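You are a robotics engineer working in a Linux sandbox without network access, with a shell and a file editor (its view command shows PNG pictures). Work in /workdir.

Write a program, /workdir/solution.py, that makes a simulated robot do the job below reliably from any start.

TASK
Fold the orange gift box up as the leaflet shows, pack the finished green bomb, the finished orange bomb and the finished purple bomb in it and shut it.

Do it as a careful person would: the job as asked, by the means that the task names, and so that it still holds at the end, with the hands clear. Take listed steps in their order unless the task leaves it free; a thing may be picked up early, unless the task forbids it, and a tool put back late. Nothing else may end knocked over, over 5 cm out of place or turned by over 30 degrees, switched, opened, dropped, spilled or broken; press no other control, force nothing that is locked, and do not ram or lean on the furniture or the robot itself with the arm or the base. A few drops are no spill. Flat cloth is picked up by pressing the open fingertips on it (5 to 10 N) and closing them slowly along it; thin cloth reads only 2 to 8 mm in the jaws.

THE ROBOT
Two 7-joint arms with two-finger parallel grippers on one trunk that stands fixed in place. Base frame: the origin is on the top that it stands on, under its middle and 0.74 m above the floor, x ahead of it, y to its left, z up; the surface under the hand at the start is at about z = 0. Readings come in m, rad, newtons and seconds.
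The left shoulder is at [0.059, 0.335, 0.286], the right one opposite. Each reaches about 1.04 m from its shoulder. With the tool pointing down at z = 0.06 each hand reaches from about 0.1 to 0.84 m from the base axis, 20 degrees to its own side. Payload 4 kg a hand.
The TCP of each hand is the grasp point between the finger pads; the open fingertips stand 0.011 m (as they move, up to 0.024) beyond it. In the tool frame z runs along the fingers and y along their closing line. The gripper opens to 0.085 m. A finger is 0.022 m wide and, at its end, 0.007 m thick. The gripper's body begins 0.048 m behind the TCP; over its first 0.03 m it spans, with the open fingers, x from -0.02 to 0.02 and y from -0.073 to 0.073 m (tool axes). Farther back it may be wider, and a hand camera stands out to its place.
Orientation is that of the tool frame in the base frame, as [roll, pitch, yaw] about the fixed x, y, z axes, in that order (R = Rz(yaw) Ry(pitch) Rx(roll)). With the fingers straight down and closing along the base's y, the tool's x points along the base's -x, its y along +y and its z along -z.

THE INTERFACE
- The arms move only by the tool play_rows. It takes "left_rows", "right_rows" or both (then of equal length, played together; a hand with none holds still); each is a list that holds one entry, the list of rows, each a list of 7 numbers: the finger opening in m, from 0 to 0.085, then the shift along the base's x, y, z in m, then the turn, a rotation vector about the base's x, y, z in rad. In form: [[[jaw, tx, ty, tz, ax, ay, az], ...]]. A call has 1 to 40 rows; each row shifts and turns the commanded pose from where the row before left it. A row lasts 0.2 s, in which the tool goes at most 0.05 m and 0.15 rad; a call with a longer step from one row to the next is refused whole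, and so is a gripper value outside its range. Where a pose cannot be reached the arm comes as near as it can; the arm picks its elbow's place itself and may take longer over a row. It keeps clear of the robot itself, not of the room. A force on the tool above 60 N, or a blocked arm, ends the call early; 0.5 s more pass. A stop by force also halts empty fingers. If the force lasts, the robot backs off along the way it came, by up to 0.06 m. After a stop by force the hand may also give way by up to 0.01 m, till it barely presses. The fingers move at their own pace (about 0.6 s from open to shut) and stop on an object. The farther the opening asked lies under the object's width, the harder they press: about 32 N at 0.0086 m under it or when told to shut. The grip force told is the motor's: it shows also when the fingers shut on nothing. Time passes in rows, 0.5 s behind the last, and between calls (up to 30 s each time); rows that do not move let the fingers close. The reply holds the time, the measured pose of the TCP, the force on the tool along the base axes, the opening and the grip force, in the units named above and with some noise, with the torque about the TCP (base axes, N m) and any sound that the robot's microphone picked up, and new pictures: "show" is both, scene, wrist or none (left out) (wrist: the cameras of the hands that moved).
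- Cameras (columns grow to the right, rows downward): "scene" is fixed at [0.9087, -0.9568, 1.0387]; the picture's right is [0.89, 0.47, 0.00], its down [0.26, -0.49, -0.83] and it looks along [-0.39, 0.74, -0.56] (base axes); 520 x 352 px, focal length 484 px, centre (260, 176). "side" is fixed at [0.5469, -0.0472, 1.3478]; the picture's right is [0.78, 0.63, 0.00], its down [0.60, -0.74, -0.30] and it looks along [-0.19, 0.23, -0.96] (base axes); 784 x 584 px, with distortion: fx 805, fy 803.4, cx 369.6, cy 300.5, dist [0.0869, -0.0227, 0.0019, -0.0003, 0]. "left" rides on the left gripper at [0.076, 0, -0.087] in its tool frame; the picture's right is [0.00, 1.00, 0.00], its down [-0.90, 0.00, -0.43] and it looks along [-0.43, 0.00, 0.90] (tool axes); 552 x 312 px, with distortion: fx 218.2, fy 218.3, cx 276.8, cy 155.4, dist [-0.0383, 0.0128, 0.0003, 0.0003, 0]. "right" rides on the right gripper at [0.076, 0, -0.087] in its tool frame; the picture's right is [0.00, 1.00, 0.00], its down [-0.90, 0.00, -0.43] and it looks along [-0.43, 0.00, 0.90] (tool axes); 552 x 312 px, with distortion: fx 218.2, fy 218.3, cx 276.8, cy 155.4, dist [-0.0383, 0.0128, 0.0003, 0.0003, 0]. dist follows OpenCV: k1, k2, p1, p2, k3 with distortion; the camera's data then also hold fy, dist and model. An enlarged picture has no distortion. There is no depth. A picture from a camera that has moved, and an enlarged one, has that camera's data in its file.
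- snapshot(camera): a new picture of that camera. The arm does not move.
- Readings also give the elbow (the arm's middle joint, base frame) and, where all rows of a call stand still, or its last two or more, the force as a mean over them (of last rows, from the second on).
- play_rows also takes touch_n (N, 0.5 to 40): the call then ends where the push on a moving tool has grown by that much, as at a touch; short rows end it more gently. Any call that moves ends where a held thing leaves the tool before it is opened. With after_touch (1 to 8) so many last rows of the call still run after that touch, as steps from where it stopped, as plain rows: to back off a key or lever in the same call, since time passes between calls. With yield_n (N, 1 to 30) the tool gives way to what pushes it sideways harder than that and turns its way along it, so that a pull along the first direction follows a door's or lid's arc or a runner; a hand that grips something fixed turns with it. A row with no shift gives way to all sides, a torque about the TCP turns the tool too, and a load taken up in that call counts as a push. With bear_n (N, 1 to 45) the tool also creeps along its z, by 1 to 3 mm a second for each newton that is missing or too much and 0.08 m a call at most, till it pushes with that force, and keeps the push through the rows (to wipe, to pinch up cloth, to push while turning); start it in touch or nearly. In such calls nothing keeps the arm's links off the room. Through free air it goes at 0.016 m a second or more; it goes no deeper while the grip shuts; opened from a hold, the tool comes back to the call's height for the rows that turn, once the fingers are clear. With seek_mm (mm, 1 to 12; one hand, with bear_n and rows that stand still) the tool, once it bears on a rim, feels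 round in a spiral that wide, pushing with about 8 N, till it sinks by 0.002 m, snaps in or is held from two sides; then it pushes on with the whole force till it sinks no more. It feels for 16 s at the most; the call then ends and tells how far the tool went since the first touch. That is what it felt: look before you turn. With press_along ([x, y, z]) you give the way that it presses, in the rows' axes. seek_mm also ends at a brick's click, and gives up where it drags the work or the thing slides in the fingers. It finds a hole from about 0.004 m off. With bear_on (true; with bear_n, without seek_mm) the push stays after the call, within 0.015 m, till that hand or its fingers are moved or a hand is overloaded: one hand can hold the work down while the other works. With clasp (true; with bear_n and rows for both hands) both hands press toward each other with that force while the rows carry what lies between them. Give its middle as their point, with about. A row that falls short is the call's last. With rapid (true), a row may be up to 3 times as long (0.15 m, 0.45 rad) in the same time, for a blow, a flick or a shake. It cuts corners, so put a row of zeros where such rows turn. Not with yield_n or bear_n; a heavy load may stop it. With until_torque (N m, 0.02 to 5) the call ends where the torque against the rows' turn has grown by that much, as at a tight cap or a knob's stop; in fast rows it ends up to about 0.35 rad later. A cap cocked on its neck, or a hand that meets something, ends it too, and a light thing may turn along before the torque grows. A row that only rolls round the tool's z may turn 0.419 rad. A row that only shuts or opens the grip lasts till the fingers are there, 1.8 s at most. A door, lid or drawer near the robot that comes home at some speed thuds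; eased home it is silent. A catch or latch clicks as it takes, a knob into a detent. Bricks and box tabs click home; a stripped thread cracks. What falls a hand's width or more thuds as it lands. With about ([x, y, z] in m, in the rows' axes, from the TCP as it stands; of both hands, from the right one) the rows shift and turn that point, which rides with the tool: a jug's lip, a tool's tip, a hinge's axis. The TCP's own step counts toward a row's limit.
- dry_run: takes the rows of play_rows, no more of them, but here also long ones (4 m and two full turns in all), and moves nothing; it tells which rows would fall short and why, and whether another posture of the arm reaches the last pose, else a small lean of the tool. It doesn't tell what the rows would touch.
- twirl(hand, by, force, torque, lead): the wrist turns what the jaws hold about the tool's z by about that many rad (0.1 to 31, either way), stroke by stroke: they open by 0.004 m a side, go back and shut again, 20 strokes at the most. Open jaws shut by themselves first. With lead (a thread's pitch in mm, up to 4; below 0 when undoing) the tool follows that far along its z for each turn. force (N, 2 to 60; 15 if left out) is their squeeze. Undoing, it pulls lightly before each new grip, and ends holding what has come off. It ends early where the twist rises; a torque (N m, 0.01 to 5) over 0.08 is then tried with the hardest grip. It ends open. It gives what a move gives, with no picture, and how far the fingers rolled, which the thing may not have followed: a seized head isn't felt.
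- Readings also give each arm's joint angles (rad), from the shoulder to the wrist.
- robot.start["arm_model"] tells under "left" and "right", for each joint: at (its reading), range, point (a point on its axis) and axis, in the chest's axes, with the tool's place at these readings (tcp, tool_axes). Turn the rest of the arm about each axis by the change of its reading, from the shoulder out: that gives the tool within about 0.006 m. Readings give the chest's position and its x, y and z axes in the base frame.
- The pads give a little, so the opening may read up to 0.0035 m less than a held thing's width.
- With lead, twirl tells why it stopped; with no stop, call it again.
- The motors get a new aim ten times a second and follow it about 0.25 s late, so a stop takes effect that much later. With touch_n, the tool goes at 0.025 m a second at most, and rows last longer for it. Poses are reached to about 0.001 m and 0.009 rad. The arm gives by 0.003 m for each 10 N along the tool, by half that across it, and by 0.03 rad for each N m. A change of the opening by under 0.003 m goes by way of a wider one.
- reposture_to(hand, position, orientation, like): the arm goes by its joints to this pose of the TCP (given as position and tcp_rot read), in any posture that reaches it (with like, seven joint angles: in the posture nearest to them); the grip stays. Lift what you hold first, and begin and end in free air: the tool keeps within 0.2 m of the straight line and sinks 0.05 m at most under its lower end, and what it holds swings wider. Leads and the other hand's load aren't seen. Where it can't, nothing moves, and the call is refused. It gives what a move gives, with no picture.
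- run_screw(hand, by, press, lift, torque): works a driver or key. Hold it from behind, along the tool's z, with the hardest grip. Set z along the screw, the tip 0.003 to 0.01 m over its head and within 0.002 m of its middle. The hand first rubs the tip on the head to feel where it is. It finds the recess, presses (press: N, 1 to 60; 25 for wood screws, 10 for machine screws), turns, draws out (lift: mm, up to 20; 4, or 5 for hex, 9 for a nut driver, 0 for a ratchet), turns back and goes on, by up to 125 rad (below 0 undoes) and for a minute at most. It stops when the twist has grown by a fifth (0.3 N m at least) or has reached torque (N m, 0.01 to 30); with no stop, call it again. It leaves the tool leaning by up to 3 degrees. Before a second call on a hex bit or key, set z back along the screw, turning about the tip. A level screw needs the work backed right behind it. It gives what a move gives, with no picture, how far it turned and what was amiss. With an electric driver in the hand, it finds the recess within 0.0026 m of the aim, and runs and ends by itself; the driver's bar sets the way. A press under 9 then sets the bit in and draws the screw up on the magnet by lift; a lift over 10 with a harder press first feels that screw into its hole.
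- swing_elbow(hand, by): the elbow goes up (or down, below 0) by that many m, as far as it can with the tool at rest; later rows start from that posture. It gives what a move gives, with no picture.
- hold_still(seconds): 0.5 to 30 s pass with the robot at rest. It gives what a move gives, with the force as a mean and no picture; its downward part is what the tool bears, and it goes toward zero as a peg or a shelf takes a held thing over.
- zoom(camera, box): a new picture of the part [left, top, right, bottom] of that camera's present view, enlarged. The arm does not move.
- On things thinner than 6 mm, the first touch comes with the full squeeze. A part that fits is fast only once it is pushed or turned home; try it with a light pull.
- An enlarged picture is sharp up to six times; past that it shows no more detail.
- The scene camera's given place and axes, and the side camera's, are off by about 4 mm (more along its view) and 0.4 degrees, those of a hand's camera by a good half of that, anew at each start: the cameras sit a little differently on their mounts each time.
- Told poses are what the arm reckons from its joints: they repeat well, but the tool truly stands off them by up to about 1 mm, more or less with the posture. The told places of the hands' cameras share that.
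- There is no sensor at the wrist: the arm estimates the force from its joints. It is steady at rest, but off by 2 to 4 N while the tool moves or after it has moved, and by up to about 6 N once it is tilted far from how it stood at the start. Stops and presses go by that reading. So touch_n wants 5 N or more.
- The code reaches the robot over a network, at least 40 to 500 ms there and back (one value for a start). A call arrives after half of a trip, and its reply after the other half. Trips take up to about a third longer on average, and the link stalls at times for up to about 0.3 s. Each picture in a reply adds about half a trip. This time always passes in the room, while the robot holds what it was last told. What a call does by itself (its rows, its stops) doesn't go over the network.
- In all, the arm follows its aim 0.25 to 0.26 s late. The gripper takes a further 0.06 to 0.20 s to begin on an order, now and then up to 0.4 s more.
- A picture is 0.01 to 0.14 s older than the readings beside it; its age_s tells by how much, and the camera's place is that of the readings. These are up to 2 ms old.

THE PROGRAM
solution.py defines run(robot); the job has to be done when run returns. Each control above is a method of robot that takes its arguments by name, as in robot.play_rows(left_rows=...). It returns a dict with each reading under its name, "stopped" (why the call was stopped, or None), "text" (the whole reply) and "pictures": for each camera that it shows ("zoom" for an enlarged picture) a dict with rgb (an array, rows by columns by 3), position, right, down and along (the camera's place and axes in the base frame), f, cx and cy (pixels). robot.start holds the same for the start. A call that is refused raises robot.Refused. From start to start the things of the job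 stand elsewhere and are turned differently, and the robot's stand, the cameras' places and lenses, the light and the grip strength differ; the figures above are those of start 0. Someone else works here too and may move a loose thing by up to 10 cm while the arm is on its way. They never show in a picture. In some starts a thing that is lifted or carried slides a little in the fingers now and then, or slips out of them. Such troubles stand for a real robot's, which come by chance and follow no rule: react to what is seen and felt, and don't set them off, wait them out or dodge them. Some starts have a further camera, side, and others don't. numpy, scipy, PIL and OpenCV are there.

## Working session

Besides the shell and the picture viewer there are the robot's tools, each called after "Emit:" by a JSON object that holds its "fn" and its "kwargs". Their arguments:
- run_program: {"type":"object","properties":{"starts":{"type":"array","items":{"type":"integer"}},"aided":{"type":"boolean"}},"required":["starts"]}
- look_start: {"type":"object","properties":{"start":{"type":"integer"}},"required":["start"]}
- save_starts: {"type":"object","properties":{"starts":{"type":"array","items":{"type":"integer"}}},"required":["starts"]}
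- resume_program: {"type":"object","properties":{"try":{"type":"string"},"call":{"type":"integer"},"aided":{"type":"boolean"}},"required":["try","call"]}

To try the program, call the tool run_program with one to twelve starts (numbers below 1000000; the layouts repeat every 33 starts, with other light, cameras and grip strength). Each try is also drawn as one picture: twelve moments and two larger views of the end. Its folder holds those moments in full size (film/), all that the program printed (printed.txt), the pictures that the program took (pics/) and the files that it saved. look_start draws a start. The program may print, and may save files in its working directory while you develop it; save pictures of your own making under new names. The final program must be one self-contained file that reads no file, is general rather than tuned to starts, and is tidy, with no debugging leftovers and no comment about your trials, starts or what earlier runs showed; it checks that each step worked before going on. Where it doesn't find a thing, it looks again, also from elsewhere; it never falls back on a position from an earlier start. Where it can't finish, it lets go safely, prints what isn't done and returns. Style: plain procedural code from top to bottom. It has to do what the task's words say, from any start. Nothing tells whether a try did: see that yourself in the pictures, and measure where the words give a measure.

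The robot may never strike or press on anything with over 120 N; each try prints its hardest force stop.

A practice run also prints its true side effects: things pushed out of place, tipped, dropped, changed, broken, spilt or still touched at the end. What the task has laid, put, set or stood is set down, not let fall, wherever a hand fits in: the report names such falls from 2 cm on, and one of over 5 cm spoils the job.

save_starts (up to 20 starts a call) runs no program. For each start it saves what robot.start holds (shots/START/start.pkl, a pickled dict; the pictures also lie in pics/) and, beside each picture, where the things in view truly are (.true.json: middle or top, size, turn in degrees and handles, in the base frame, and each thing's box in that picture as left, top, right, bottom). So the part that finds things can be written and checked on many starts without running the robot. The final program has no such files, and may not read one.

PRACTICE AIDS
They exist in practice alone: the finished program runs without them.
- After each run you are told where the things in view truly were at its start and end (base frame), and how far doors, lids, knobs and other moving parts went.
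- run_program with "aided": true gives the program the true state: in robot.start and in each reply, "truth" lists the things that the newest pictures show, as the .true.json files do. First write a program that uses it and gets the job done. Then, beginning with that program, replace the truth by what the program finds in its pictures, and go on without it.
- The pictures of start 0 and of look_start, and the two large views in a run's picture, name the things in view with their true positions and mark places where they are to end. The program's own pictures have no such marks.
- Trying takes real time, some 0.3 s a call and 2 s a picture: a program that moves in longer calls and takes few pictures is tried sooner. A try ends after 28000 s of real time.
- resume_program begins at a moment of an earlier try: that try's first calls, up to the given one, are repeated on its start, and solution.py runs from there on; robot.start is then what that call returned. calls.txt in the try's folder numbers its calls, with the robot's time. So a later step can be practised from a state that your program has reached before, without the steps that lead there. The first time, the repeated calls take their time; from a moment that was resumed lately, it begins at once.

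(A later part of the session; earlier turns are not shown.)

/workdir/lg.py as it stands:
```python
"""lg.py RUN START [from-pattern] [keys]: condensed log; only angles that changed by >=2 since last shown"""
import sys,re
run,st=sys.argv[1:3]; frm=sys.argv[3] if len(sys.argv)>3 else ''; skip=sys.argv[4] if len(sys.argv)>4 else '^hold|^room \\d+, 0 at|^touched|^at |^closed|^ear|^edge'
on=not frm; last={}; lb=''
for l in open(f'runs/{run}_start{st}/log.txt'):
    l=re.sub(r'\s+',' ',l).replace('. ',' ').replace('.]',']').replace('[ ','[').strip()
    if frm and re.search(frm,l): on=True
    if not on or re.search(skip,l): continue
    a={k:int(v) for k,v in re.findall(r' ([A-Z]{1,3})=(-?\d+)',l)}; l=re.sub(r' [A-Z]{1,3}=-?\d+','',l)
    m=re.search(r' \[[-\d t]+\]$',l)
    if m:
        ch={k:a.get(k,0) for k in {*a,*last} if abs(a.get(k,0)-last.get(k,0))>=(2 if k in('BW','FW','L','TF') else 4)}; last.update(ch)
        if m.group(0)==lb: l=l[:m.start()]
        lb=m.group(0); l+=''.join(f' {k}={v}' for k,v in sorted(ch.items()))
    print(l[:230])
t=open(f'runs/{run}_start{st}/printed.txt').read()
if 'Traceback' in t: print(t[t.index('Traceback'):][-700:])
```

```bash
cd /workdir && python3 lg.py 066 179 | cut -c1-170 | tail -75; grep -h "untwist" runs/066_*/log.txt | cut -c1-150 | head -30; grep -c "untwisted" runs/066_*/log.txt; grep -h "STOP" runs/066_*/log.txt | cut -c1-220
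```

```text
#70 look 0.94 t=815 err[-0.1 -0.5 -0.5]
#72 look 0.95 t=819 err[0.3 -0.7 -0.4]
#73 look 0.93 t=828 err[-0.2 -2 -0.1]
#75 look 0.95 t=872 err[0.6 -0.3 0.4]/85/81 E-+=91/92 E--=93/92
== turning the ears in [288 -170 89] FW=85 LBE=92 LFE=92
room -110, 25 at [230 177 78]
carried to [230 60 90] l [29 -51 201] F[-1 -0 -2] g30 [229 60 90] FW=90
#77 look 0.99 t=901 err[-1 0.3 -0 ]
carried to [230 177 78] l [30 -51 200] F[-1 0 -2] g30 [230 177 78]
#79 look 0.96 t=924 err[-1.2 0.3 -0.1]
#81 look 0.98 t=932 err[-0.8 0.4 -0.1]
#82 look 0.94 t=942 err[-1 1.4 -0.3]
#84 look 0.98 t=985 err[-0.3 0.6 0 ]/85/82 E++=93/92 E+-=92/93
== turning the ears in [231 179 78] FW=85 RBE=92 RFE=93
room -30, 24 at [270 306 69.5]
untwisted left [31.6 12.4 69.1 117.5 -24.8 76 -8.9] [40.7 -1.2 66.8 102.3 -14 90.7 -30.1]
carried to [270 306 69.5] l [29 -51 200] F[-0 1 -0] g30 [269 306 69] FW=90
untwisted right [16.7 2.3 53.4 102 -1.6 76.7 37.3] [-21.7 1.8 12.6 97 -0.1 81.4 34.6]
#86 look 0.98 t=1019 err[0.2 1.2 0.1]
#88 look 0.99 t=1024 err[-0 0.5 0.2]
#89 look 0.98 t=1033 err[0.4 1.5 -0 ]
lifted l [267 -22 1] F[-0 1 0] g0 [270 309 69] ROW=13 RWT=6
#91 look 0.97 t=1074 err[-0.6 0.3 0.1] O+=16/13 T+=1/6 I+=1/1
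== creasing a side flap [270 308 69]
#93 look 0.97 t=1074 err[-0.5 0.3 0.1]
#94 look 0.96 t=1084 err[-0.6 1.1 -0.3]
#96 look 0.97 t=1100 err[-0.3 0.6 0.1]/90/88
#98 look 0.97 t=1100 err[-0.2 0.6 0.1]
#99 look 0.97 t=1110 err[-0.5 1 -0.3]
rolled l [99 -12 32] F[-0 -0 -2] g20 [271 312 69] BW=88 RIW=61 ROW=90 RWT=100
down l [107 -11 34] F[1 5 28] g8 [271 313 69] RIW=109 RWT=71
down l [107 -11 24] F[2 4 24] g8 RIW=100 RWT=81
SOUND heard: click
down l [108 -11 14] F[3 3 23] g8 RIW=96
pressed l [102 -11 70] F[-3 1 9] g0 [271 314 69] RFE=89 RIW=91 RWT=88
#101 look 0.92 t=1156 err[-1 0 0.3] O+=57/90 T+=112/89 I+=7/90
== rolling a side wall [271 312 69]
#103 look 0.93 t=1156 err[-1 0.1 0.3]
#104 look 0.91 t=1166 err[-1.1 0.1 -0.1]
rolled l [100 -11 33] F[-0 -0 -2] g19 [271 313 69]
down l [106 -11 33] F[-2 6 26] g8 [272 314 69]
down l [106 -11 24] F[1 5 26] g8
down l [107 -12 15] F[-1 4 26] g8 [272 315 69]
pressed l [103 -11 70] F[-2 1 12] g0
#106 look 0.94 t=1208 err[-1.5 0.2 0.3] O+=57/90 T+=112/90 I+=0/89
== rolling a side wall [272 314 69]
#108 look 0.92 t=1208 err[-1.6 0.2 0.3]
#109 look 0.88 t=1218 err[-1.7 0.3 -0.2]
rolled l [100 -10 33] F[1 -1 -2] g19 [272 316 69]
down l [106 -10 33] F[0 5 26] g8
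down l [107 -11 23] F[1 4 25] g8 [272 317 69]
down l [107 -10 15] F[2 4 25] g8
pressed l [102 -11 70] F[-2 1 10] g0 [272 318 69]
#111 look 0.94 t=1258 err[-1.1 0.1 0.2] O+=57/90 T+=112/89 I+=0/90
== rolling a side wall [272 316 69]
#113 look 0.92 t=1258 err[-1.2 0 0.2]
#114 look 0.89 t=1268 err[-1.1 0.1 -0.3]
rolled l [100 -11 33] F[1 0 -2] g19 [272 318 69]
down l [106 -10 33] F[-0 5 27] g8
down l [106 -11 23] F[0 3 24] g8 [273 318 69]
down l [107 -11 15] F[1 4 28] g8 [273 319 69]
pressed l [102 -11 70] F[-1 2 10] g0
#116 look 0.94 t=1310 err[-0.6 0.2 0.1] O+=57/90 T+=112/90 I+=0/89
== rolling a side wall [272 318 69]
#118 look 0.92 t=1310 err[-0.6 0.2 0.1]
#119 look 0.89 t=1321 err[-0.5 0.1 -0.3]
rolled l [100 -10 33] F[2 -0 -2] g19 [273 320 69]
down l [106 -10 33] F[-1 5 28] g8
down l [106 -10 23] F[1 3 27] g8
down l [107 -10 15] F[2 6 27] g8 [273 321 69]
pressed l [102 -10 70] F[-3 2 12] g0
#121 look 0.93 t=1362 err[-0.7 -0.1 0.2] O+=57/90 T+=109/91 I+=8/89
== rolling a side wall
end
clock 1385.7 {'green': array([-70., -154., 38]), 'orange': array([-114., -234., 38]), 'purple': array([-156., -313., 38])}
  untwisted right [ 25.2  25.2  56.8 118.  -27.3  51.   47.1] [-14.1   5.7   3.   92.4  -0.2  81.9  17.2]
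  untwisted right [ 25.7  18.5  58.3 126.2 -21.9  45.9  47.1] [-17.   -0.8   3.8  99.4   0.3  81.5  20.9]
  untwisted left [ 29.6  23.9 -52.9  91.8  14.8  65.2  29.2] [70.9 13.9  6.4 83.1 -9.2 76.6 50. ]
  untwisted left [ 16.8   2.2  53.4 101.9  -1.7  76.5  37. ] [-16.    1.6  18.6  97.3  -0.4  81.   34.7]
  untwisted right [-31.4  23.6 -51.7 107.1   5.5  73.1 -44.1] [-11.5  10.1 -22.4  91.7  -6.4  95.5 -32.3]
  untwisted right [-57.2   8.  -55.   86.2   6.   89.3   2.4] [-14.4   4.   -5.6  87.1   0.1  89.2   8.6]
  untwisted left [ -2.9   8.6 -56.1  85.8   6.9  89.6 -53.1] [ 42.5   4.   -2.9  87.   -0.1  89.2 -45.5]
  untwisted right [ -93.6  -42.6 -116.1   97.7  -41.5   66.5  -10.9] [ 61.5  18.9  16.2  75.9  -5.2  85.5 -46.1]
  untwisted right [ 22.7 -15.7  63.6 129.8  -6.6  62.1 -53.5] [-28.8 -12.6  19.3 112.5 -15.   86.7 -46.9]
  untwisted right [ 16.   10.1 -58.  106.1   6.8  78.7 -13.3] [ 53.6   2.6 -13.5  96.8   0.1  91.1  -4.1]
  untwisted right [  7.   -9.9  54.1 129.4 -12.   63.5 -44.7] [-33.7 -11.8  15.9 112.  -15.2  87.  -46. ]
  untwisted left [ 31.6  12.4  69.1 117.5 -24.8  76.   -8.9] [ 40.7  -1.2  66.8 102.3 -14.   90.7 -30.1]
  untwisted right [ 16.7   2.3  53.4 102.   -1.6  76.7  37.3] [-21.7   1.8  12.6  97.   -0.1  81.4  34.6]
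  untwisted right [-38.9  19.4 -62.9 112.3  10.8  66.3 -50.3] [ -4.5   3.2 -16.1  96.3  -4.7  89.  -32.7]
  untwisted right [-36.9  18.  -60.3 112.4   9.6  65.8 -49.1] [  1.3   2.8 -11.1  96.5  -4.5  88.6 -33.5]
  untwisted right [  36.9   28.7  -54.3  115.1   30.1   51.2 -107.6] [ 79.3   5.7   3.1  92.5   0.   81.2 -76.4]
  untwisted right [ 71.4 -21.7  82.9 102.   21.9  81.8   7.8] [-16.9   1.3  17.4  97.1  -0.1  81.5  34.3]
  untwisted right [ 25.6  34.2 -53.9 106.8  33.   55.8 -94.4] [ 61.3  12.6  -0.9  84.2  -0.1  83.2 -62.2]
  untwisted right [ 21.8   2.6  59.5 101.8  -2.6  76.9  37.9] [-28.8   2.2   5.8  96.6  -0.4  81.3  34.5]
  untwisted left [ 29.   29.  -55.4  64.5  23.6  97.2 -77.3] [ 60.5  20.7   3.   65.7  -1.1  93.8 -57.6]
  untwisted left [ 29.2  27.4 -52.3  65.4  21.5  96.6 -75.6] [ 59.7  20.    2.4  66.5  -0.5  93.7 -57.4]
  untwisted left [ 28.5  26.8 -52.3  66.2  21.   96.1 -75.4] [ 59.6  19.6   2.5  67.2  -0.9  93.4 -57.3]
  untwisted right [-12.8  13.  -88.6 110.8  10.6  78.5 -19.2] [ 56.4  -2.7  -7.4 102.   -0.6  90.2  -3.1]
  untwisted right [ 14.5  21.2 -68.2 100.2  16.5  81.5 -22.3] [62.8  7.  -2.6 91.7 -0.1 90.9 -1. ]
  untwisted right [ 22.  -10.3  55.8 129.3 -12.6  60.2 -55.8] [-19.5 -12.   16.8 111.9 -15.9  83.5 -57.3]
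  untwisted right [ 18.    2.   54.9 102.1  -1.8  76.6  37.7] [-24.    1.6  10.6  96.9  -0.4  81.3  35.1]
  untwisted left [-95.7 -14.5 -53.7  97.  -11.5  91.2  42.4] [-22.7  -7.7  -0.2  98.3   0.2  89.   22.3]
runs/066_start165/log.txt:0
runs/066_start166/log.txt:1
runs/066_start170/log.txt:0
runs/066_start175/log.txt:4
runs/066_start176/log.txt:1
runs/066_start179/log.txt:7
runs/066_start185/log.txt:0
runs/066_start187/log.txt:2
runs/066_start190/log.txt:8
runs/066_start192/log.txt:0
runs/066_start193/log.txt:2
runs/066_start195/log.txt:2
  STOP stopped in row 4 (right hand): the held thing left the tool; the commanded pose is now the measured one 
  STOP stopped in row 14 (left hand): the held thing left the tool; the commanded pose is now the measured one 
  STOP stopped in row 4 (right hand): the held thing left the tool; the commanded pose is now the measured one 
  STOP stopped in row 4 (right hand): the held thing left the tool; the commanded pose is now the measured one 
  STOP stopped in row 2 (right hand): the held thing left the tool; the commanded pose is now the measured one 
  STOP stopped in row 3 (right hand): the held thing left the tool; the commanded pose is now the measured one 
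  STOP stopped in row 3 (right hand): the held thing left the tool; the commanded pose is now the measured one 
  STOP stopped in row 3 (right hand): the held thing left the tool; the commanded pose is now the measured one 
  STOP stopped in row 2 (right hand): the held thing left the tool; the commanded pose is now the measured one 
  STOP stopped in row 2 (right hand): the held thing left the tool; the commanded pose is now the measured one 
```

```bash
cd /workdir; wc -l src/*.py watch.py; cat mk.sh; python3 lg.py 066 195 | cut -c1-220 | tail -70
```

```text
   333 src/a_core.py
    74 src/b_model.py
    26 src/c_see.py
   279 src/c_track.py
   194 src/c_view.py
   237 src/d_fold.py
   383 src/d_place.py
    42 src/dev.py
   226 src/e_pack.py
    73 src/f_shut.py
   253 src/g_main.py
    49 watch.py
  2169 total
#!/bin/bash
# development build: sources + dev helpers + experiment
cat src/[a-y]_*.py src/dev.py "$@" > solution.py; python3 -m py_compile solution.py
#8 survey 0.96 t=34 err[-2 -0.4 0.1] [([0.5, -0.3, -5.8, -2.2, 2.5, 3.7]), ([2.4, -0.1, -2 , 0.5, 2.6, -1.4])]
green [269 -259 37.5] 0.65
purple [228 -436 37.5] 0.55
orange [249 -347 37.5] 0.66
room -32, 3 at [280 209 118] [141 80 -81]
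pushed to [79.9 27.8 -69.6] r [-140 216 130] F[2 0 -1] g0 [90 22 -68]
#10 look 0.98 t=72 err[-1.9 -0.4 0.1]
pushed to [75.4 61.7 -39.9] r [110 244 130] F[0 -2 0] g0 [72 69 -46]
#12 look 0.97 t=101 err[-1.4 0.6 -0.1]
pushed to [143.8 111.4 -9.6] l [228 -62 131] F[1 2 1] g0 [135 125 -13]
untwisted right [18 2 54.9 102.1 -1.8 76.6 37.7] [-24 1.6 10.6 96.9 -0.4 81.3 35.1]
#14 look 0.96 t=140 err[-1 -0.2 0.1]
pushed to [164.6 174.4 8.7] l [188 -64 131] F[1 0 -0] g0 [154 175 8]
#16 look 0.97 t=170 err[-1.7 -0.2 -0.2]
pushed to [159.8 266 42 ] l [189 -66 129] F[-0 -1 1] g0 [152 285 33]
#18 look 0.97 t=203 err[-1.4 -0.5 0.4]
pushed to [147 313.3 45.7] l [228 -64 130] F[2 1 -0] g0 [145 319 42]
#20 look 0.96 t=232 err[-1 0.2 0.2]
pushed to [136.1 347 54.5] l [228 -64 130] F[2 -0 0] g0 [130 340 54]
#22 look 0.96 t=260 err[-0.9 0 -0.3]
pushed to [115.7 365.7 66 ] l [229 -65 130] F[-0 -0 1] g0 [112 359 65]
#24 look 0.97 t=288 err[-1.8 0.6 0 ]
untwisted left [-95.7 -14.5 -53.7 97 -11.5 91.2 42.4] [-22.7 -7.7 -0.2 98.3 0.2 89 22.3]
pushed to [107.3 364 67.3] l [228 -63 131] F[2 -1 0] g0 [108 362 67]
#26 look 0.96 t=320 err[-1.9 0.6 0.2]
FAILED creasing the front wall: there is no room for the next step
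#28 look 0.96 t=344 err[-1.8 0.7 0.2]
== creasing the front wall
room -92, 3 at [280 209 118]
FAILED creasing the front wall: there is no room for the next step
#30 look 0.96 t=378 err[-1.6 0.6 0.2]
== creasing the front wall
room -92, 3 at [280 209 118]
FAILED creasing the front wall: there is no room for the next step
#32 look 0.96 t=412 err[-2.2 0.5 0.2]
== creasing the front wall
room -92, 3 at [280 209 118]
FAILED creasing the front wall: there is no room for the next step
#34 look 0.96 t=446 err[-1.7 0.7 0.2]
== creasing the front wall
room -92, 3 at [280 209 118]
pushed to [148.7 317.3 38.6] l [229 63 130] F[1 0 1] g0 [139 310 39]
#36 look 0.97 t=489 err[-1.1 0.6 -0.2]
pushed to [127.3 349.9 56.2] l [228 -63 130] F[-0 -0 -0] g0 [121 341 55]
#38 look 0.96 t=519 err[-1.6 0.6 -0.1]
FAILED creasing the front wall: there is no room for the next step
#40 look 0.97 t=544 err[-1.8 0.3 -0.1]
== creasing the front wall
room -100, 3 at [280 209 118]
FAILED creasing the front wall: there is no room for the next step
#42 look 0.96 t=577 err[-1.9 0.3 -0.1]
== creasing the front wall
end
clock 598.0 {'green': array([-405., -466., 38]), 'orange': array([-489., -499., 38]), 'purple': array([-572., -532., 38])}
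```

```bash
cd /workdir; cat src/d_place.py
```

```text
# ---------------------------------------------------------------- where to work
# A `room` is a function that tells, for many poses of the box, how far some steps stay from all limits (-inf once it is under `least`).

# Balls that cover a hand: x, y and the distance behind the fingertips in the tool frame, and the radius.
HAND_BALLS = np.array([[0, 0, 8, 13], [0, 0, 45, 28], [0, 42, 78, 24], [0, -42, 78, 24], [0, 0, 130, 45], [80, 0, 122, 24],
                       [55, 25, 172, 30], [55, -25, 172, 30], [0, 0, 230, 45], [0, 0, 333, 50]], float)


def hand_balls(tcp, axes):
    return tcp[..., None, :] + (HAND_BALLS[:, :3] * [1, 1, -1] + [0, 0, 24]) @ axes.T


def rehearse(steps):
    """The poses, in the box's frame, that each side's hand takes in these steps, those taken together, and the spots that are pressed on."""
    kept = S.box, S.aim, S.holder
    S.box, S.aim, S.rehearsal = (0, 0, 90), dict(S.aim), []
    for step, *arguments in steps:
        step(*arguments)
    poses, pairs = {side: [] for side in SIDES}, []
    for key in S.rehearsal:
        for side in SIDES:
            if key.get(arm(side)):
                place, axes = to_box(key[arm(side)][0]), turn(z=-90) @ key[arm(side)][1]
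                for before, was in poses[side][-1:]:
                    swing = Rotation.from_matrix(axes @ was.T).as_rotvec(degrees=True)
                    if 50 < np.linalg.norm(place - before) and np.linalg.norm(swing) < 60:
                        poses[side].append(((place + before) / 2, turn(*swing / 2) @ was))
                poses[side].append((place, axes))
        if all(poses.values()):
            pairs.append([poses[side][-1] for side in SIDES])
    pressed = [to_box(key['pressed']) for key in S.rehearsal if 'pressed' in key]
    (S.box, S.aim, S.holder), S.rehearsal = kept, None
    return poses, pairs, pressed


def thinned(rows, size):
    """One of the rows for each cell of that size."""
    return rows[np.unique(np.round(rows / size), axis=0, return_index=True)[1]]


def dot(a, b):
    return (a * b).sum(-1, keepdims=True)


def elbow_for(hand, wrist):
    """Where the elbow is when it is up."""
    length = np.linalg.norm(wrist - SHOULDER[hand], axis=-1, keepdims=True)
    out = (wrist - SHOULDER[hand]) / length
    up = [0, 0, 1] - out * out[..., 2:]
    run = np.clip((UPPER_ARM ** 2 - FOREARM ** 2 + length ** 2) / (2 * length), -UPPER_ARM, UPPER_ARM)
    return SHOULDER[hand] + run * out + up * np.sqrt((UPPER_ARM ** 2 - run ** 2) / (dot(up, up) + 1e-9))


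def reach_margin(hand, tcp, fingers, camera):
    """How far, in mm or quarter degrees, an arm with its elbow up is from the trunk, from the unseen room behind it and from its joints' limits."""
    wrist = tcp - WRIST_BACK * fingers
    shoulder, out = SHOULDER[hand][:2], (wrist - SHOULDER[hand])[..., :2]
    from_trunk = np.linalg.norm(shoulder + out * np.clip(-dot(shoulder, out) / (dot(out, out) + 1), 0, 1), axis=-1, keepdims=True)
    length, forearm = np.linalg.norm(wrist - SHOULDER[hand], axis=-1, keepdims=True), (wrist - elbow_for(hand, wrist)) / FOREARM
    bend = np.degrees(np.arccos(np.clip(dot(forearm, fingers), -1, 1)))
    roll = np.degrees(np.arccos(np.clip(dot(forearm, camera) / (sin(bend) + 1e-6), -1, 1)))
    ahead = np.maximum(wrist[..., :1] + 20, out[..., 1:] * np.sign(shoulder[1]))
    from_other = np.linalg.norm((wrist - SHOULDER[other(hand)])[..., :2], axis=-1, keepdims=True)
    from_behind = np.minimum(np.linalg.norm(out, axis=-1, keepdims=True) - (wrist - SHOULDER[hand])[..., 2:] / 2, wrist[..., :1] - abs(wrist[..., 1:2]) + 520)
    return np.min([from_trunk - 70, from_other - 170, ahead, 10 + from_behind / 4, length - 250, 720 - length, 4 * (112 - bend), 4 * (bend - 8), 4 * (168 - roll)], 0)[..., 0]


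def clearance(x, y, z, radius, obstacles):
    """How far balls stay from the obstacles; heights are known better and count more."""
    return np.min([np.maximum(on_map(distance, x, y) - radius, 3 * (z - height - radius)) for distance, height in obstacles], 0).min(-1)


def hand_room(hand, tcp, axes, obstacles):
    """How much room a hand and its arm have at these places of the TCP."""
    return np.minimum(clearance(*np.moveaxis(hand_balls(tcp, axes), -1, 0), HAND_BALLS[:, 3], obstacles),
                      reach_margin(hand, tcp, axes[:, 2], axes[:, 0]))


def card_points(shapes):
    """Points along the card's edges, for each of these sets of crease angles."""
    return thinned(np.concatenate([along_outline(outline, 25)[0] for angles in shapes for outline in folded(angles).values()]), 20)


def card_room(boxes, card):
    """How far the card stays from other things; lying flat it passes under the robot."""
    room = clearance(*placed_at(card, boxes), card[:, 2], 5, S.things)
    raised = card[card[:, 2] > 14]
    return np.minimum(room, clearance(*placed_at(raised, boxes), raised[:, 2], -5, ROBOT_PARTS)) if len(raised) else room


def table_room(boxes, card, pressed=()):
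    """How far the floor's middle, the spots that bear a load and, with some to spare, the card's middle lie from the table's edge."""
    filled = lattice((-90, 90), (-25, 25), [0]) if angle('tuck') > 28 else []
    support = np.array([[0, 10, 0], *filled, *pressed, card.mean(0)])
    return (on_map(S.table, *placed_at(support, boxes)) - np.r_[np.full(len(support) - 1, 5), 42]).min(-1)


def ball_room(boxes, balls):
    return clearance(*placed_at(balls, boxes), balls[:, 2], balls[:, 3], S.things + ROBOT_PARTS)


def as_row(pose):
    """A pose as nine numbers of like weight: its TCP, the way of its fingers and the way to its camera."""
    return [*pose[0], *(300 * pose[1][:, 2]), *(100 * pose[1][:, 0])]


def from_rows(rows, boxes):
    """The TCPs, fingers and cameras of such rows in the base frame, for many poses of the box."""
    return [np.stack(np.broadcast_arrays(*placed_at(part, boxes * [shift, shift, 1]), part[:, 2]), -1)
            for part, shift in ((rows[:, :3], 1), (rows[:, 3:6] / 300, 0), (rows[:, 6:9] / 100, 0))]


def arm_room(boxes, rows, side, hand):
    """The reach of the given hand, or else of the hand on that side of the box."""
    room = np.zeros(len(boxes))
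    for name in HANDS:
        mine = np.full(len(boxes), name == hand) if hand else (side * sin(boxes[:, 2]) > 0) == (name == 'left')
        room[mine] = reach_margin(name, *from_rows(rows, boxes[mine])).min(-1)
    return room


def arms_apart(boxes, pairs):
    """How far each arm stays from the other arm and its hand, and the box from a turn at which the hands would change sides."""
    ends, chains = [np.stack(from_rows(rows, boxes)) for rows in (pairs[:, :9], pairs[:, 9:])], []
    for hand, (mine, others) in zip(HANDS, (ends, ends[::-1])):
        tcp, fingers, _ = np.where(sin(boxes[:, 2, None, None]) > 0, mine, others)
        wrist = tcp - WRIST_BACK * fingers
        elbow = elbow_for(hand, wrist)
        chains.append([(SHOULDER[hand] + elbow) / 2, elbow, (elbow + wrist) / 2, wrist, (2 * wrist + tcp) / 3])
    gaps = [np.linalg.norm(a - b, axis=-1).min(-1) for i, a in enumerate(chains[0]) for j, b in enumerate(chains[1]) if min(i, j) < 3]
    return np.minimum(np.min(gaps, 0) - 130, 200 * abs(sin(boxes[:, 2])) - 10)


def room_within(limits):
    def room(boxes, least=-np.inf):
        margin = np.min([np.full(len(boxes), 99.)] + [apart(boxes, place) - 15 for place in S.too_tight], 0)
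        for limit, *arguments in limits:
            for part in np.array_split(np.flatnonzero(margin >= least), len(boxes) // 3000 + 1):
                margin[part] = np.minimum(margin[part], limit(boxes[part], *arguments))
        return np.where(margin < least, -np.inf, margin)
    return room


def room_for(steps, shapes, hand=None):
    """The room of these steps, in which the card takes these shapes; with `hand`, that hand does them alone."""
    poses, pairs, pressed = rehearse(steps)
    limits = [(table_room, card_points(shapes[:1]), pressed), (card_room, card_points(shapes))]
    for side in filter(poses.get, SIDES):
        balls = np.concatenate([np.c_[hand_balls(*pose), HAND_BALLS[:, 3]] for pose in poses[side]])
        limits += [(arm_room, thinned(np.array([as_row(pose) for pose in poses[side]]), 40), side, hand), (ball_room, thinned(balls, 20))]
    if pairs:
        limits += [(arms_apart, thinned(np.array([as_row(a) + as_row(b) for a, b in pairs]), 70))]
    return room_within(limits)


def any_of(rooms):
    return lambda boxes, least=-np.inf: np.max([room(boxes, least) for room in rooms], 0)


def all_of(rooms):
    return lambda boxes, least=-np.inf: room_within([(room, least) for room in rooms])(boxes, least)


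def roomiest(rooms):
    """The key of the first room that is ample where the box now is, else of the largest."""
    return max(rooms, key=lambda key: min(rooms[key](S.box[None])[0], 25))


def lattice(*ranges):
    return np.stack(np.meshgrid(*ranges, indexing='ij'), -1).reshape(-1, len(ranges)).astype(float)


def offset(a, b):
    """The step from the pose b of the box to a."""
    step = np.array(a, float) - b
    step[..., 2] = wrap(step[..., 2])
    return step


def apart(a, b):
    """How far two poses of the box lie apart, as its outer parts feel it."""
    return np.linalg.norm(offset(a, b) * [1, 1, 2.6], axis=-1)


def best_place(room, effort=lambda boxes: 0):
    """The best pose of the box and the room that it leaves: the best few of a coarse grid are each improved on ever finer ones."""
    def ranked(boxes, least):
        margin = room(boxes, least)
        order = np.argsort(0.07 * abs(wrap(boxes[:, 2] - 90)) + 0.015 * apart(boxes, S.box) + effort(boxes) - np.minimum(margin, 24))
        return boxes[order], margin[order]

    places = lattice(range(115, 520, 15), range(-360, 361, 20), range(-175, 180, 10))
    for least in (-12, -40, -150):
        boxes, margin = ranked(places, least)
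        if margin[0] > -np.inf:
            break
    seeds, boxes = [], boxes[margin > -np.inf]
    while len(boxes) and len(seeds) < 16:
        seeds.append(boxes[0])
        boxes = boxes[apart(boxes, boxes[0]) > 25 + 8 * len(seeds)]
    around = lattice(range(-10, 11, 5), range(-12, 13, 6), range(-6, 7, 3))
    boxes, margin = ranked((np.array(seeds)[:, None] + around).reshape(-1, 3), least)
    boxes, margin = ranked(boxes[0] + around / 2, least)
    return boxes[0], margin[0]


# ---------------------------------------------------------------- moving the box

def park(hand):
    """Take a hand out of the other's way."""
    travel({hand: world_pose([330, 1.55 * SHOULDER[hand][1], 300], pointing_down(0))})


def make_pushes():
    """Pushes on the flat blank's edges: the panel, the spot, the way into the card, and the blank's move after each stretch."""
    middle, radius, stretches = np.array([0., 48., 0.]), 168., np.array([0, 8, 16, 28, 44, 62, 82, 105, 130])
    pushes = []
    for side in SIDES:
        for panel, X, Y, inward in (
                ('front', 30, -119, 90), ('front', 80, -119, 90), (('ear', side, -1), 151.5, -84, 180), (('ear', side, 1), 151.5, 84, 180),
                (('inner', side), 188, -49, 90), (('inner', side), 228, -47, 90), (('inner', side), 188, 49, -90),
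                (('inner', side), 228, 47, -90), (('inner', side), 248.5, -28, 180), (('inner', side), 248.5, 28, 180),
                (('wing', side), 158, 179, 180), (('wing', side), 135, 201, -110), ('tuck', 94, 245, 180), ('tuck', 45, 282, -90)):
            spot, normal = np.array([side * X, Y, 0.]), np.array([side * cos(inward), sin(inward), 0.])
            for slant in (-12, 0, 12):
                way = turn(z=slant) @ normal
                spin = np.cross(spot - middle, way)[2] / radius ** 2
                moves = [[*(middle + t * np.sinc(spin * t / 2 / np.pi) * turn(z=np.degrees(spin * t / 2)) @ way
                            - turn(z=np.degrees(spin * t)) @ middle)[:2], np.degrees(spin * t)]
                         for t in stretches / np.hypot(1, spin * radius)]
                pushes.append((panel, spot, normal, moves))
    return pushes


def composed(boxes, moves):
    """Poses of the box after moves given in its own frame."""
    c, s = cos(boxes[..., 2]), sin(boxes[..., 2])
    return boxes + np.stack(np.broadcast_arrays(c * moves[..., 0] - s * moves[..., 1], s * moves[..., 0] + c * moves[..., 1], moves[..., 2]), -1)


def tabulated(function):
    """A quick stand-in for a function of the box's pose."""
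    table = np.stack([function(lattice(range(40, 581, 15), range(-450, 451, 15), [yaw])).reshape(37, 61) for yaw in range(-180, 181, 6)], -1)
    return lambda boxes: ndimage.map_coordinates(table, np.moveaxis((offset(boxes, 0) - [40, -450, -180]) / [15, 15, 6], -1, 0), order=1, cval=-99)


def cell_of(boxes, centre):
    """The poses' cells in a grid that is finest around the centre."""
    steps = offset(boxes, centre) * [1, 1, 2.6]
    return np.int32(np.clip(np.rint(np.sign(steps) * np.sqrt(abs(steps) / 1.5)), -20, 20) + 20) @ [41 * 41, 41, 1]


def push_search():
    """A function that searches all series of pushes. It yields, push by push, the poses newly reached (one for each cell around a centre),
    the nearest first, and the first push of the series to that one: the hand, its axes, the spot, the way in and the blank's poses."""
    shape, card = folded(S.angles), card_points([S.angles])
    spots, normals, moves = map(np.array, zip(*[push[1:] for push in make_pushes() if shape[push[0]][:, 2].max() < 4]))
    clear = tabulated(lambda boxes: np.minimum(card_room(boxes, card), table_room(boxes, card) + 8))
    ground, ways = np.stack([MAP_X, MAP_Y, 0 * MAP_X], -1), [(hand, pointing_down(yaw)) for yaw in (0, 90, -90) for hand in HANDS]
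    finger_rooms = np.stack([np.min([hand_room(hand, ground + [0, 0, 24], axes, S.things + ROBOT_PARTS), S.table - 6,
                                     reach_margin(hand, ground + [0, 0, 160], axes[:, 2], axes[:, 0])], 0) for hand, axes in ways], -1)
    finger_rooms = np.minimum(finger_rooms, 30 + 10 * np.array([axes[0, 0] for _, axes in ways]))
    for hand, place in S.out_of_reach:
        finger_rooms[disc(*place[:2], 50) < 0, HANDS.index(hand)::2] = -1

    def search(centre):
        beam, firsts, seen, least = S.box[None], None, [], min(clear(S.box[None])[0] - 2, 8)
        while len(beam):
            boxes = composed(beam[:, None, None], moves)
            tips = composed(boxes, (spots - 14 * normals)[:, None])
            rooms = np.minimum.accumulate(on_map(finger_rooms, tips[..., 0], tips[..., 1]), 2)
            free = np.logical_and.accumulate(clear(boxes) > least, -1) & (rooms.max(-1) > 8)
            free[..., 0] = False
            found = np.argwhere(free)[np.argsort(apart(boxes[free], centre))]
            cells, index = np.unique(cell_of(boxes[tuple(found.T)], centre), return_index=True)
            found = found[np.sort(index[~np.isin(cells, seen)])]
            firsts = [firsts[i] if firsts else (*ways[rooms[i, j, k].argmax()], spots[j], normals[j], boxes[i, j, :k + 1]) for i, j, k in found]
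            beam, seen = boxes[tuple(found.T)], np.union1d(seen, cells)
            if firsts:
                yield beam, firsts[0]
    return search


def plan_push(search, goal):
    """The first of a few pushes that bring the blank nearest to the goal."""
    best = apart(S.box, goal), None
    for count, (boxes, first) in enumerate(search(goal), 1):
        best = min(best, (apart(boxes[0], goal) + 5 * count, first), key=lambda plan: plan[0])
        if best[0] < 5 * count + 8:
            break
    return best[1]


def push_blank(hand, axes, spot, normal, boxes):
    def finger(box, off=0., z=-1.):
        way = turn(z=box[2]) @ normal
        return world_pose(to_world(spot, box) - way * (off + abs(way @ axes) @ [11, 7, 0]) + [0, 0, z], axes)

    hover = max(card_points([S.angles])[:, 2].max() + 30, 130)
    park(other(hand))
    try:
        travel({hand: finger(boxes[0], 6, hover)})
        move(hand, [finger(boxes[0], 6, 25), (finger(boxes[0], 6), 4)] + [finger(box) for box in boxes] + [finger(boxes[-1], 4)], step=7)
    except Failed:
        S.out_of_reach.append((hand, measured(hand)[0]))
        raise
    move(hand, [finger(boxes[-1], 4, hover)])
    S.box = boxes[-1]
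    dbg('pushed to %s' % S.box, hand)


def push_into(room, slack):
    """Push the blank, with a look after each push, to the best place that pushes can reach."""
    search, pushes = push_search(), np.full(41 ** 3, 100)
    for count, (boxes, _) in enumerate(search(S.box), 1):
        pushes[cell_of(boxes, S.box)] = count
    goal, margin = best_place(room, lambda boxes: 0.7 * pushes[cell_of(boxes, S.box)])
    dbg('room %.0f, %.0f at %s' % (room(S.box[None])[0], margin, goal))
    for count in range(40):
        push = room(S.box[None])[0] < min(margin, 20) - slack - count / 4 and plan_push(search, goal)
        if not push:
            break
        push_blank(*push)
        look_from_above()


def on_front_wall(side, yaw, Z=45, gap=0, box=None):
    box = S.box if box is None else box
    return world_pose(to_world([side * 30, -51, Z], box), pointing_down(box[2] + yaw), gap)


def reach_front_wall(side, yaw):
    move(arm(side), [on_front_wall(side, yaw, 200), on_front_wall(side, yaw)])


def plan_carry(goal):
    """The grip and the box's poses for the first stretch of a way to the goal, straight or by one stop, on which all has room."""
    def stretches(starts, ends):
        ways = starts[..., None, :] + np.linspace(0, 1, 13)[:, None] * offset(ends, starts)[..., None, :]
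        margins = np.array([room(ways[:, 1:].reshape(-1, 3), -30).reshape(len(ways), -1).min(1) for room in rooms])
        return ways, margins.argmax(0), margins.max(0)

    grips = [(hand, side, yaw) for hand in HANDS for side in SIDES for yaw in (0, 180)]
    rooms = [room_for([(reach_front_wall, side, yaw)], [S.angles], hand) for hand, side, yaw in grips]
    stops = goal[None]
    if stretches(S.box, stops)[2][0] < 5:
        stops = np.r_[stops, lattice(range(130, 520, 25), range(-360, 361, 30), range(-180, 180, 15))]
        stops = stops[(any_of(rooms)(stops, 5) > 0) & (apart(stops, S.box) > 30) | (apart(stops, goal) == 0)]
    ways, best, margins = stretches(S.box, stops)
    choice = np.argmax(np.min([margins, stretches(stops, goal)[2]], 0).clip(-99, 10) - 0.01 * (apart(stops, S.box) + apart(stops, goal)))
    return *grips[best[choice]], ways[choice]


def carry(hand, side, yaw, way):
    """Slide the box along a way, holding it by its front wall."""
    park(other(hand))
    travel({hand: on_front_wall(side, yaw, 200, 30)})
    move(hand, [on_front_wall(side, yaw, 45, 30), (on_front_wall(side, yaw), 6)])
    move(hand, [on_front_wall(side, yaw, 47, 0, box) for box in way[::2]] + [on_front_wall(side, yaw, 45, 0, way[-1])], step=12)
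    S.box = way[-1]
    move(hand, [(on_front_wall(side, yaw, 45, 30), 4), on_front_wall(side, yaw, 200, 30)])
    dbg('carried to %s' % S.box, hand)


def carry_into(room, slack):
    goal, margin = best_place(room)
    dbg('room %.0f, %.0f at %s' % (room(S.box[None])[0], margin, goal))
    for _ in range(4):
        if room(S.box[None])[0] < min(margin, 20) - slack and apart(S.box, goal) > 5:
            carry(*plan_carry(goal))
            look_from_above()


def make_room(room, slack=5):
    """Push or carry the box until the coming steps have room, bring the hands to its sides and look at it."""
    if room(S.box[None])[0] < min(10, 20 - slack):
        (carry_into if angle('front') > 70 else push_into)(room, slack)
    if room(S.box[None])[0] < -35:
        raise Failed('there is no room for the next step')
    travel({arm(side): ready(side) for side in SIDES})
    look()
```

```bash
cd /workdir; cat src/g_main.py
```

```text
# ---------------------------------------------------------------- the job

def held(hold, steps, hoped):
    """Hold the box down, see where exactly it lies, do the steps, let go and see whether the creases have come to the hoped angles."""
    before = S.box
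    hold[0](*hold[1:])
    S.hoped = {'floor': 0} if angle('floor') > 4 else {}
    look([other(S.holder[0])])
    if apart(before, S.box) > 11:
        raise Failed('the box is no longer where it was')
    S.hoped = hoped
    for step, *arguments in steps:
        step(*arguments)
    let_go()
    look()


def withdraw():
    """Draw the hands back and up: first the working one, opened a little, then the one that holds the box down."""
    holder, S.holder = S.holder and S.holder[0], None
    for hand in sorted(HANDS, key=lambda hand: hand == holder):
        for away in (lambda pose: pose, lambda pose: backed(pose, 70 * (pose[0][2] < 200)), high, high):
            sync(hand)
            try:
                move(hand, [(away(shifted(S.aim[hand], gap=min(measured(hand)[2] + 4 * (hand != holder), 85))), 3)], step=15, roughly=True)
            except Failed as why:
                dbg_log('withdraw', hand, why)
                continue
    go_home()


def until(done, what, attempt, tries=4):
    """Repeat an attempt, which is told its number, until its result is seen. Places where an arm fell short are shunned meanwhile."""
    for number in range(tries):
        if done():
            break
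        try:
            attempt(number)
        except Failed as why:
            print(f'Trouble in {what}: {why}')
            dbg('FAILED %s: %s' % (what, why))
            S.too_tight += [S.box] * ('reach' in str(why))
            withdraw()
            look_from_above()
        dbg('== ' + what)
    S.too_tight = []
    if not done():
        raise Failed(what)


def ears(sides, ends, to):
    return {('ear', side, end): to for side in sides for end in ends}


def on_both_sides(rooms, work):
    """Do some work on one side of the box and on the other, first where there is more room."""
    first = roomiest(rooms)
    work(first)
    work(-first)


def raise_walls():
    """Crease the front and the back wall and stand them up, each from the side that has more room."""
    creasing = {(side, camera): room_for([(hold_back_wall, side), (crease_front_wall, side, camera, 6), (crease_back_wall, side, camera)],
                                         [{}] + [{'floor': a, 'back': a, 'front': 18 + a / 4} for a in (25, 55)])
                for camera in (1, -1) for side in SIDES}
    holds = (175, 25, 0), (175, 38, 30), (215, 25, 30), (215, 38, 0), (215, 38, -45)
    ways = [(1, 1, hold) for hold in holds[:2]] + [(-1, 1, holds[0])] + [(-1, -1, hold) for hold in holds[1:]]
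    back = {(hold, side, side * wing, camera): room_for([(hold_side_flap, side, *hold), (stand_back_wall, side, side * wing, camera),
                                                         (fold_back_wall, side, side * wing, camera, 159)],
                                                        [{'back': 25}, {'back': 10}, {'back': 60}, {'back': 155, 'lid': -10}])
            for wing, camera, hold in ways for side in SIDES}
    front = {(hold, side, *way): room_for([(hold_side_flap, side, *hold), (fold_front_wall, side, *way, 158)], [{}, {'back': 90}])
             for hold in holds for way in ((1, 0), (-1, 0), (1, 14)) for side in SIDES}

    def side_for(stages, slack=22):
        make_room(all_of([room_for([], [S.angles])] + [any_of(rooms.values()) for rooms in stages]), slack)
        return roomiest(stages[0])

    def front_crease(number):
        side, camera = side_for([creasing, back], 5)
        dbg('front crease %d %d' % (side, camera))
        held((hold_back_wall, side), [(crease_front_wall, side, camera, 6 + 1.5 * number)], {'front': 19})

    def back_crease(number):
        side, camera = side_for([creasing, back])
        held((hold_back_wall, side), [(crease_back_wall, side, camera)], {'front': 22, 'back': 23, 'floor': 23})

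    def back_wall(number):
        hold, side, *way = side_for([back])
        steps = [(stand_back_wall, side, *way)] * int(angle('back') < 50) + [(fold_back_wall, side, *way, 158 + 2 * number)]
        dbg('back wall %s %s %s' % (hold, side, way))
        held((hold_side_flap, side, *hold), steps, {'back': 92, 'lid': 0, **ears(SIDES, [1], -22)})

    def front_wall(number):
        S.angles['floor'] = 0
        hold, side, *way = side_for([front], 8)
        dbg('front wall %s %d %s' % (hold, side, way))
        held((hold_side_flap, side, *hold), [(fold_front_wall, side, *way, 157 + 2 * number)], {'front': 89, **ears(SIDES, [-1], -13)})

    until(lambda: angle('front') > 9, 'creasing the front wall', front_crease, 6)
    until(lambda: angle('back') > 11, 'creasing the back wall', back_crease)
    until(lambda: angle('back') > 86.5, 'standing the back wall up', back_wall)
    until(lambda: angle('front') > 82, 'standing the front wall up', front_wall)


def turn_ears_in():
    def room(side):
        return room_for([(hold_floor, side), (fold_ears, side, {1: 165, -1: 165})], [S.angles])

    def work(side):
        def open_ends():
            return [end for end in (1, -1) if angle(('ear', side, end)) < 78]

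        def attempt(number):
            make_room(room(side))
            held((hold_floor, side), [(fold_ears, side, {end: 165 + 3 * number for end in open_ends()})],
                 {'front': 84, 'back': 83, **ears([side], (1, -1), 93)})

        until(lambda: not open_ends(), 'turning the ears in', attempt)

    on_both_sides({side: room(side) for side in SIDES}, work)


def side_wall_room(side):
    return room_for([(hold_floor, side, 36, 16, 4), (crease_side, side, 7), (square_front_wall, side), (square_back_wall, side, 88),
                     (roll_side, side, False), (seat_tab, side)], [S.angles, {**S.angles, ('outer', side): 50}])


def make_side_wall(side):
    """Crease a side flap, set the front and back wall upright for it, and roll it over the ears until it is locked."""
    hold, room, outer, top, inner = (hold_floor, side, 36, 16, 4), side_wall_room(side), ('outer', side), ('top', side), ('inner', side)
    wall, aims, seatings = {outer: 90, top: 84, inner: 95}, [], []

    def crease(number):
        make_room(room)
        held(hold, [(crease_side, side, 7 + 1.5 * number)], {outer: 12, top: 3, inner: 3})

    def walls_square():
        return angle('front') > 85.5 and abs(angle('back') - 88.7) < 2.6

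    def square(number):
        make_room(room, 14)
        aims.append(np.clip(aims[-1] + 88.7 - angle('back') if number else 88.5 + 0.4 * max(76 - angle('back'), 0), 81, 95))
        held(hold, [(square_front_wall, side)] * int(angle('front') < 87) + [(square_back_wall, side, aims[-1])], {'front': 89, 'back': 89})

    def standing():
        return angle(outer) > 80

    def roll(number):
        for count in range(3):
            if not standing() and (not walls_square() or number + count == 0 and angle(('outer', -side)) < 80):
                square(count)
        make_room(room, 14)
        seatings.append(standing())
        held(hold, [(straddle_side, side) if standing() else (roll_side, side, angle(top) + angle(inner) > 60), (seat_tab, side)], wall)
        S.angles.update(wall if standing() else {})

    until(lambda: folded(S.angles)[inner][:, 2].max() > 22, 'creasing a side flap', crease, 5)
    until(lambda: standing() and (S.clicked or sum(seatings) > 1), 'rolling a side wall', roll, 5)


def turn_wings_in():
    def room(side):
        return room_for([(hold_floor, side, 22, 50), (fold_wing, side, 171)], [S.angles])

    def work(side):
        def attempt(number):
            make_room(room(side))
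            held((hold_floor, side, 22, 50), [(fold_wing, side, 171 + 2 * number)], {('wing', side): 100})

        until(lambda: angle(('wing', side)) > 72, 'turning a wing in', attempt)

    on_both_sides({side: room(side) for side in SIDES}, work)


def bend_tuck():
    def attempt(number):
        rooms = {side: room_for([(hold_floor, side, 22, 50), (crease_tuck, side)], [S.angles, {**S.angles, 'lid': -58}]) for side in SIDES}
        make_room(any_of(rooms.values()))
        side = roomiest(rooms)
        held((hold_floor, side, 22, 50), [(crease_tuck, side)], {'back': 87, 'lid': -24, 'tuck': 45})

    until(lambda: angle('tuck') > 28, 'creasing the tuck', attempt, 3)
    S.angles['tuck'] = min(angle('tuck'), 52)


def shutting_rooms():
    return {(side, yaw): room_for([(bend_lid, side, -28, 45), (shut_lid, side, yaw, 25, 68)], [S.angles]) for yaw in (0, 180) for side in SIDES}


def pack_bombs():
    """Pack the bombs, if possible at a place where the box can also be shut."""
    for colour, place in (('green', 1), ('orange', -1), ('purple', 0)):
        def attempt(number):
            fallen = number and find_again(colour)[0]
            if not in_box(S.bombs[colour]):
                room = packing_room()
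                both = all_of([room, any_of(shutting_rooms().values())])
                make_room(both if len(S.bombs) == 3 and best_place(both)[1] > 12 else room)
            if fallen:
                stand_up(colour)
            else:
                pack(colour, place)

        until(lambda: colour not in S.bombs, f'packing the {colour} bomb', attempt, 8)


def shut_box():
    def lid():
        return angle('lid') + angle('back') - 90

    def side_for(slack):
        make_room(any_of(rooms.values()), slack)
        return roomiest(rooms)

    def bend(number):
        side, _ = side_for(8)
        S.hoped = {'back': 90, 'lid': 28, 'tuck': 68}
        bend_lid(side, lid(), angle('tuck'))
        look()

    def shut(number):
        until(lambda: lid() > 8 and angle('tuck') > 55, 'bending the lid forward', bend, 3)
        side, yaw = side_for(14)
        S.hoped = {'lid': 90, 'tuck': 88}
        dbg('shut %d %d' % (side, yaw))
        shut_lid(side, yaw, lid(), angle('tuck'))
        look()

    rooms = shutting_rooms()
    until(lambda: lid() > 75, 'shutting the lid', shut)


def run(robot):
    begin(robot)
    try:
        go_home()
        survey()
        raise_walls()
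        turn_ears_in()
        on_both_sides({side: side_wall_room(side) for side in SIDES}, make_side_wall)
        turn_wings_in()
        bend_tuck()
        pack_bombs()
        shut_box()
        print('The box is folded, packed and shut.')
    except Failed as why:
        print('Not done:', why, 'and all that follows it.')
        withdraw()
    dbg_end()
```

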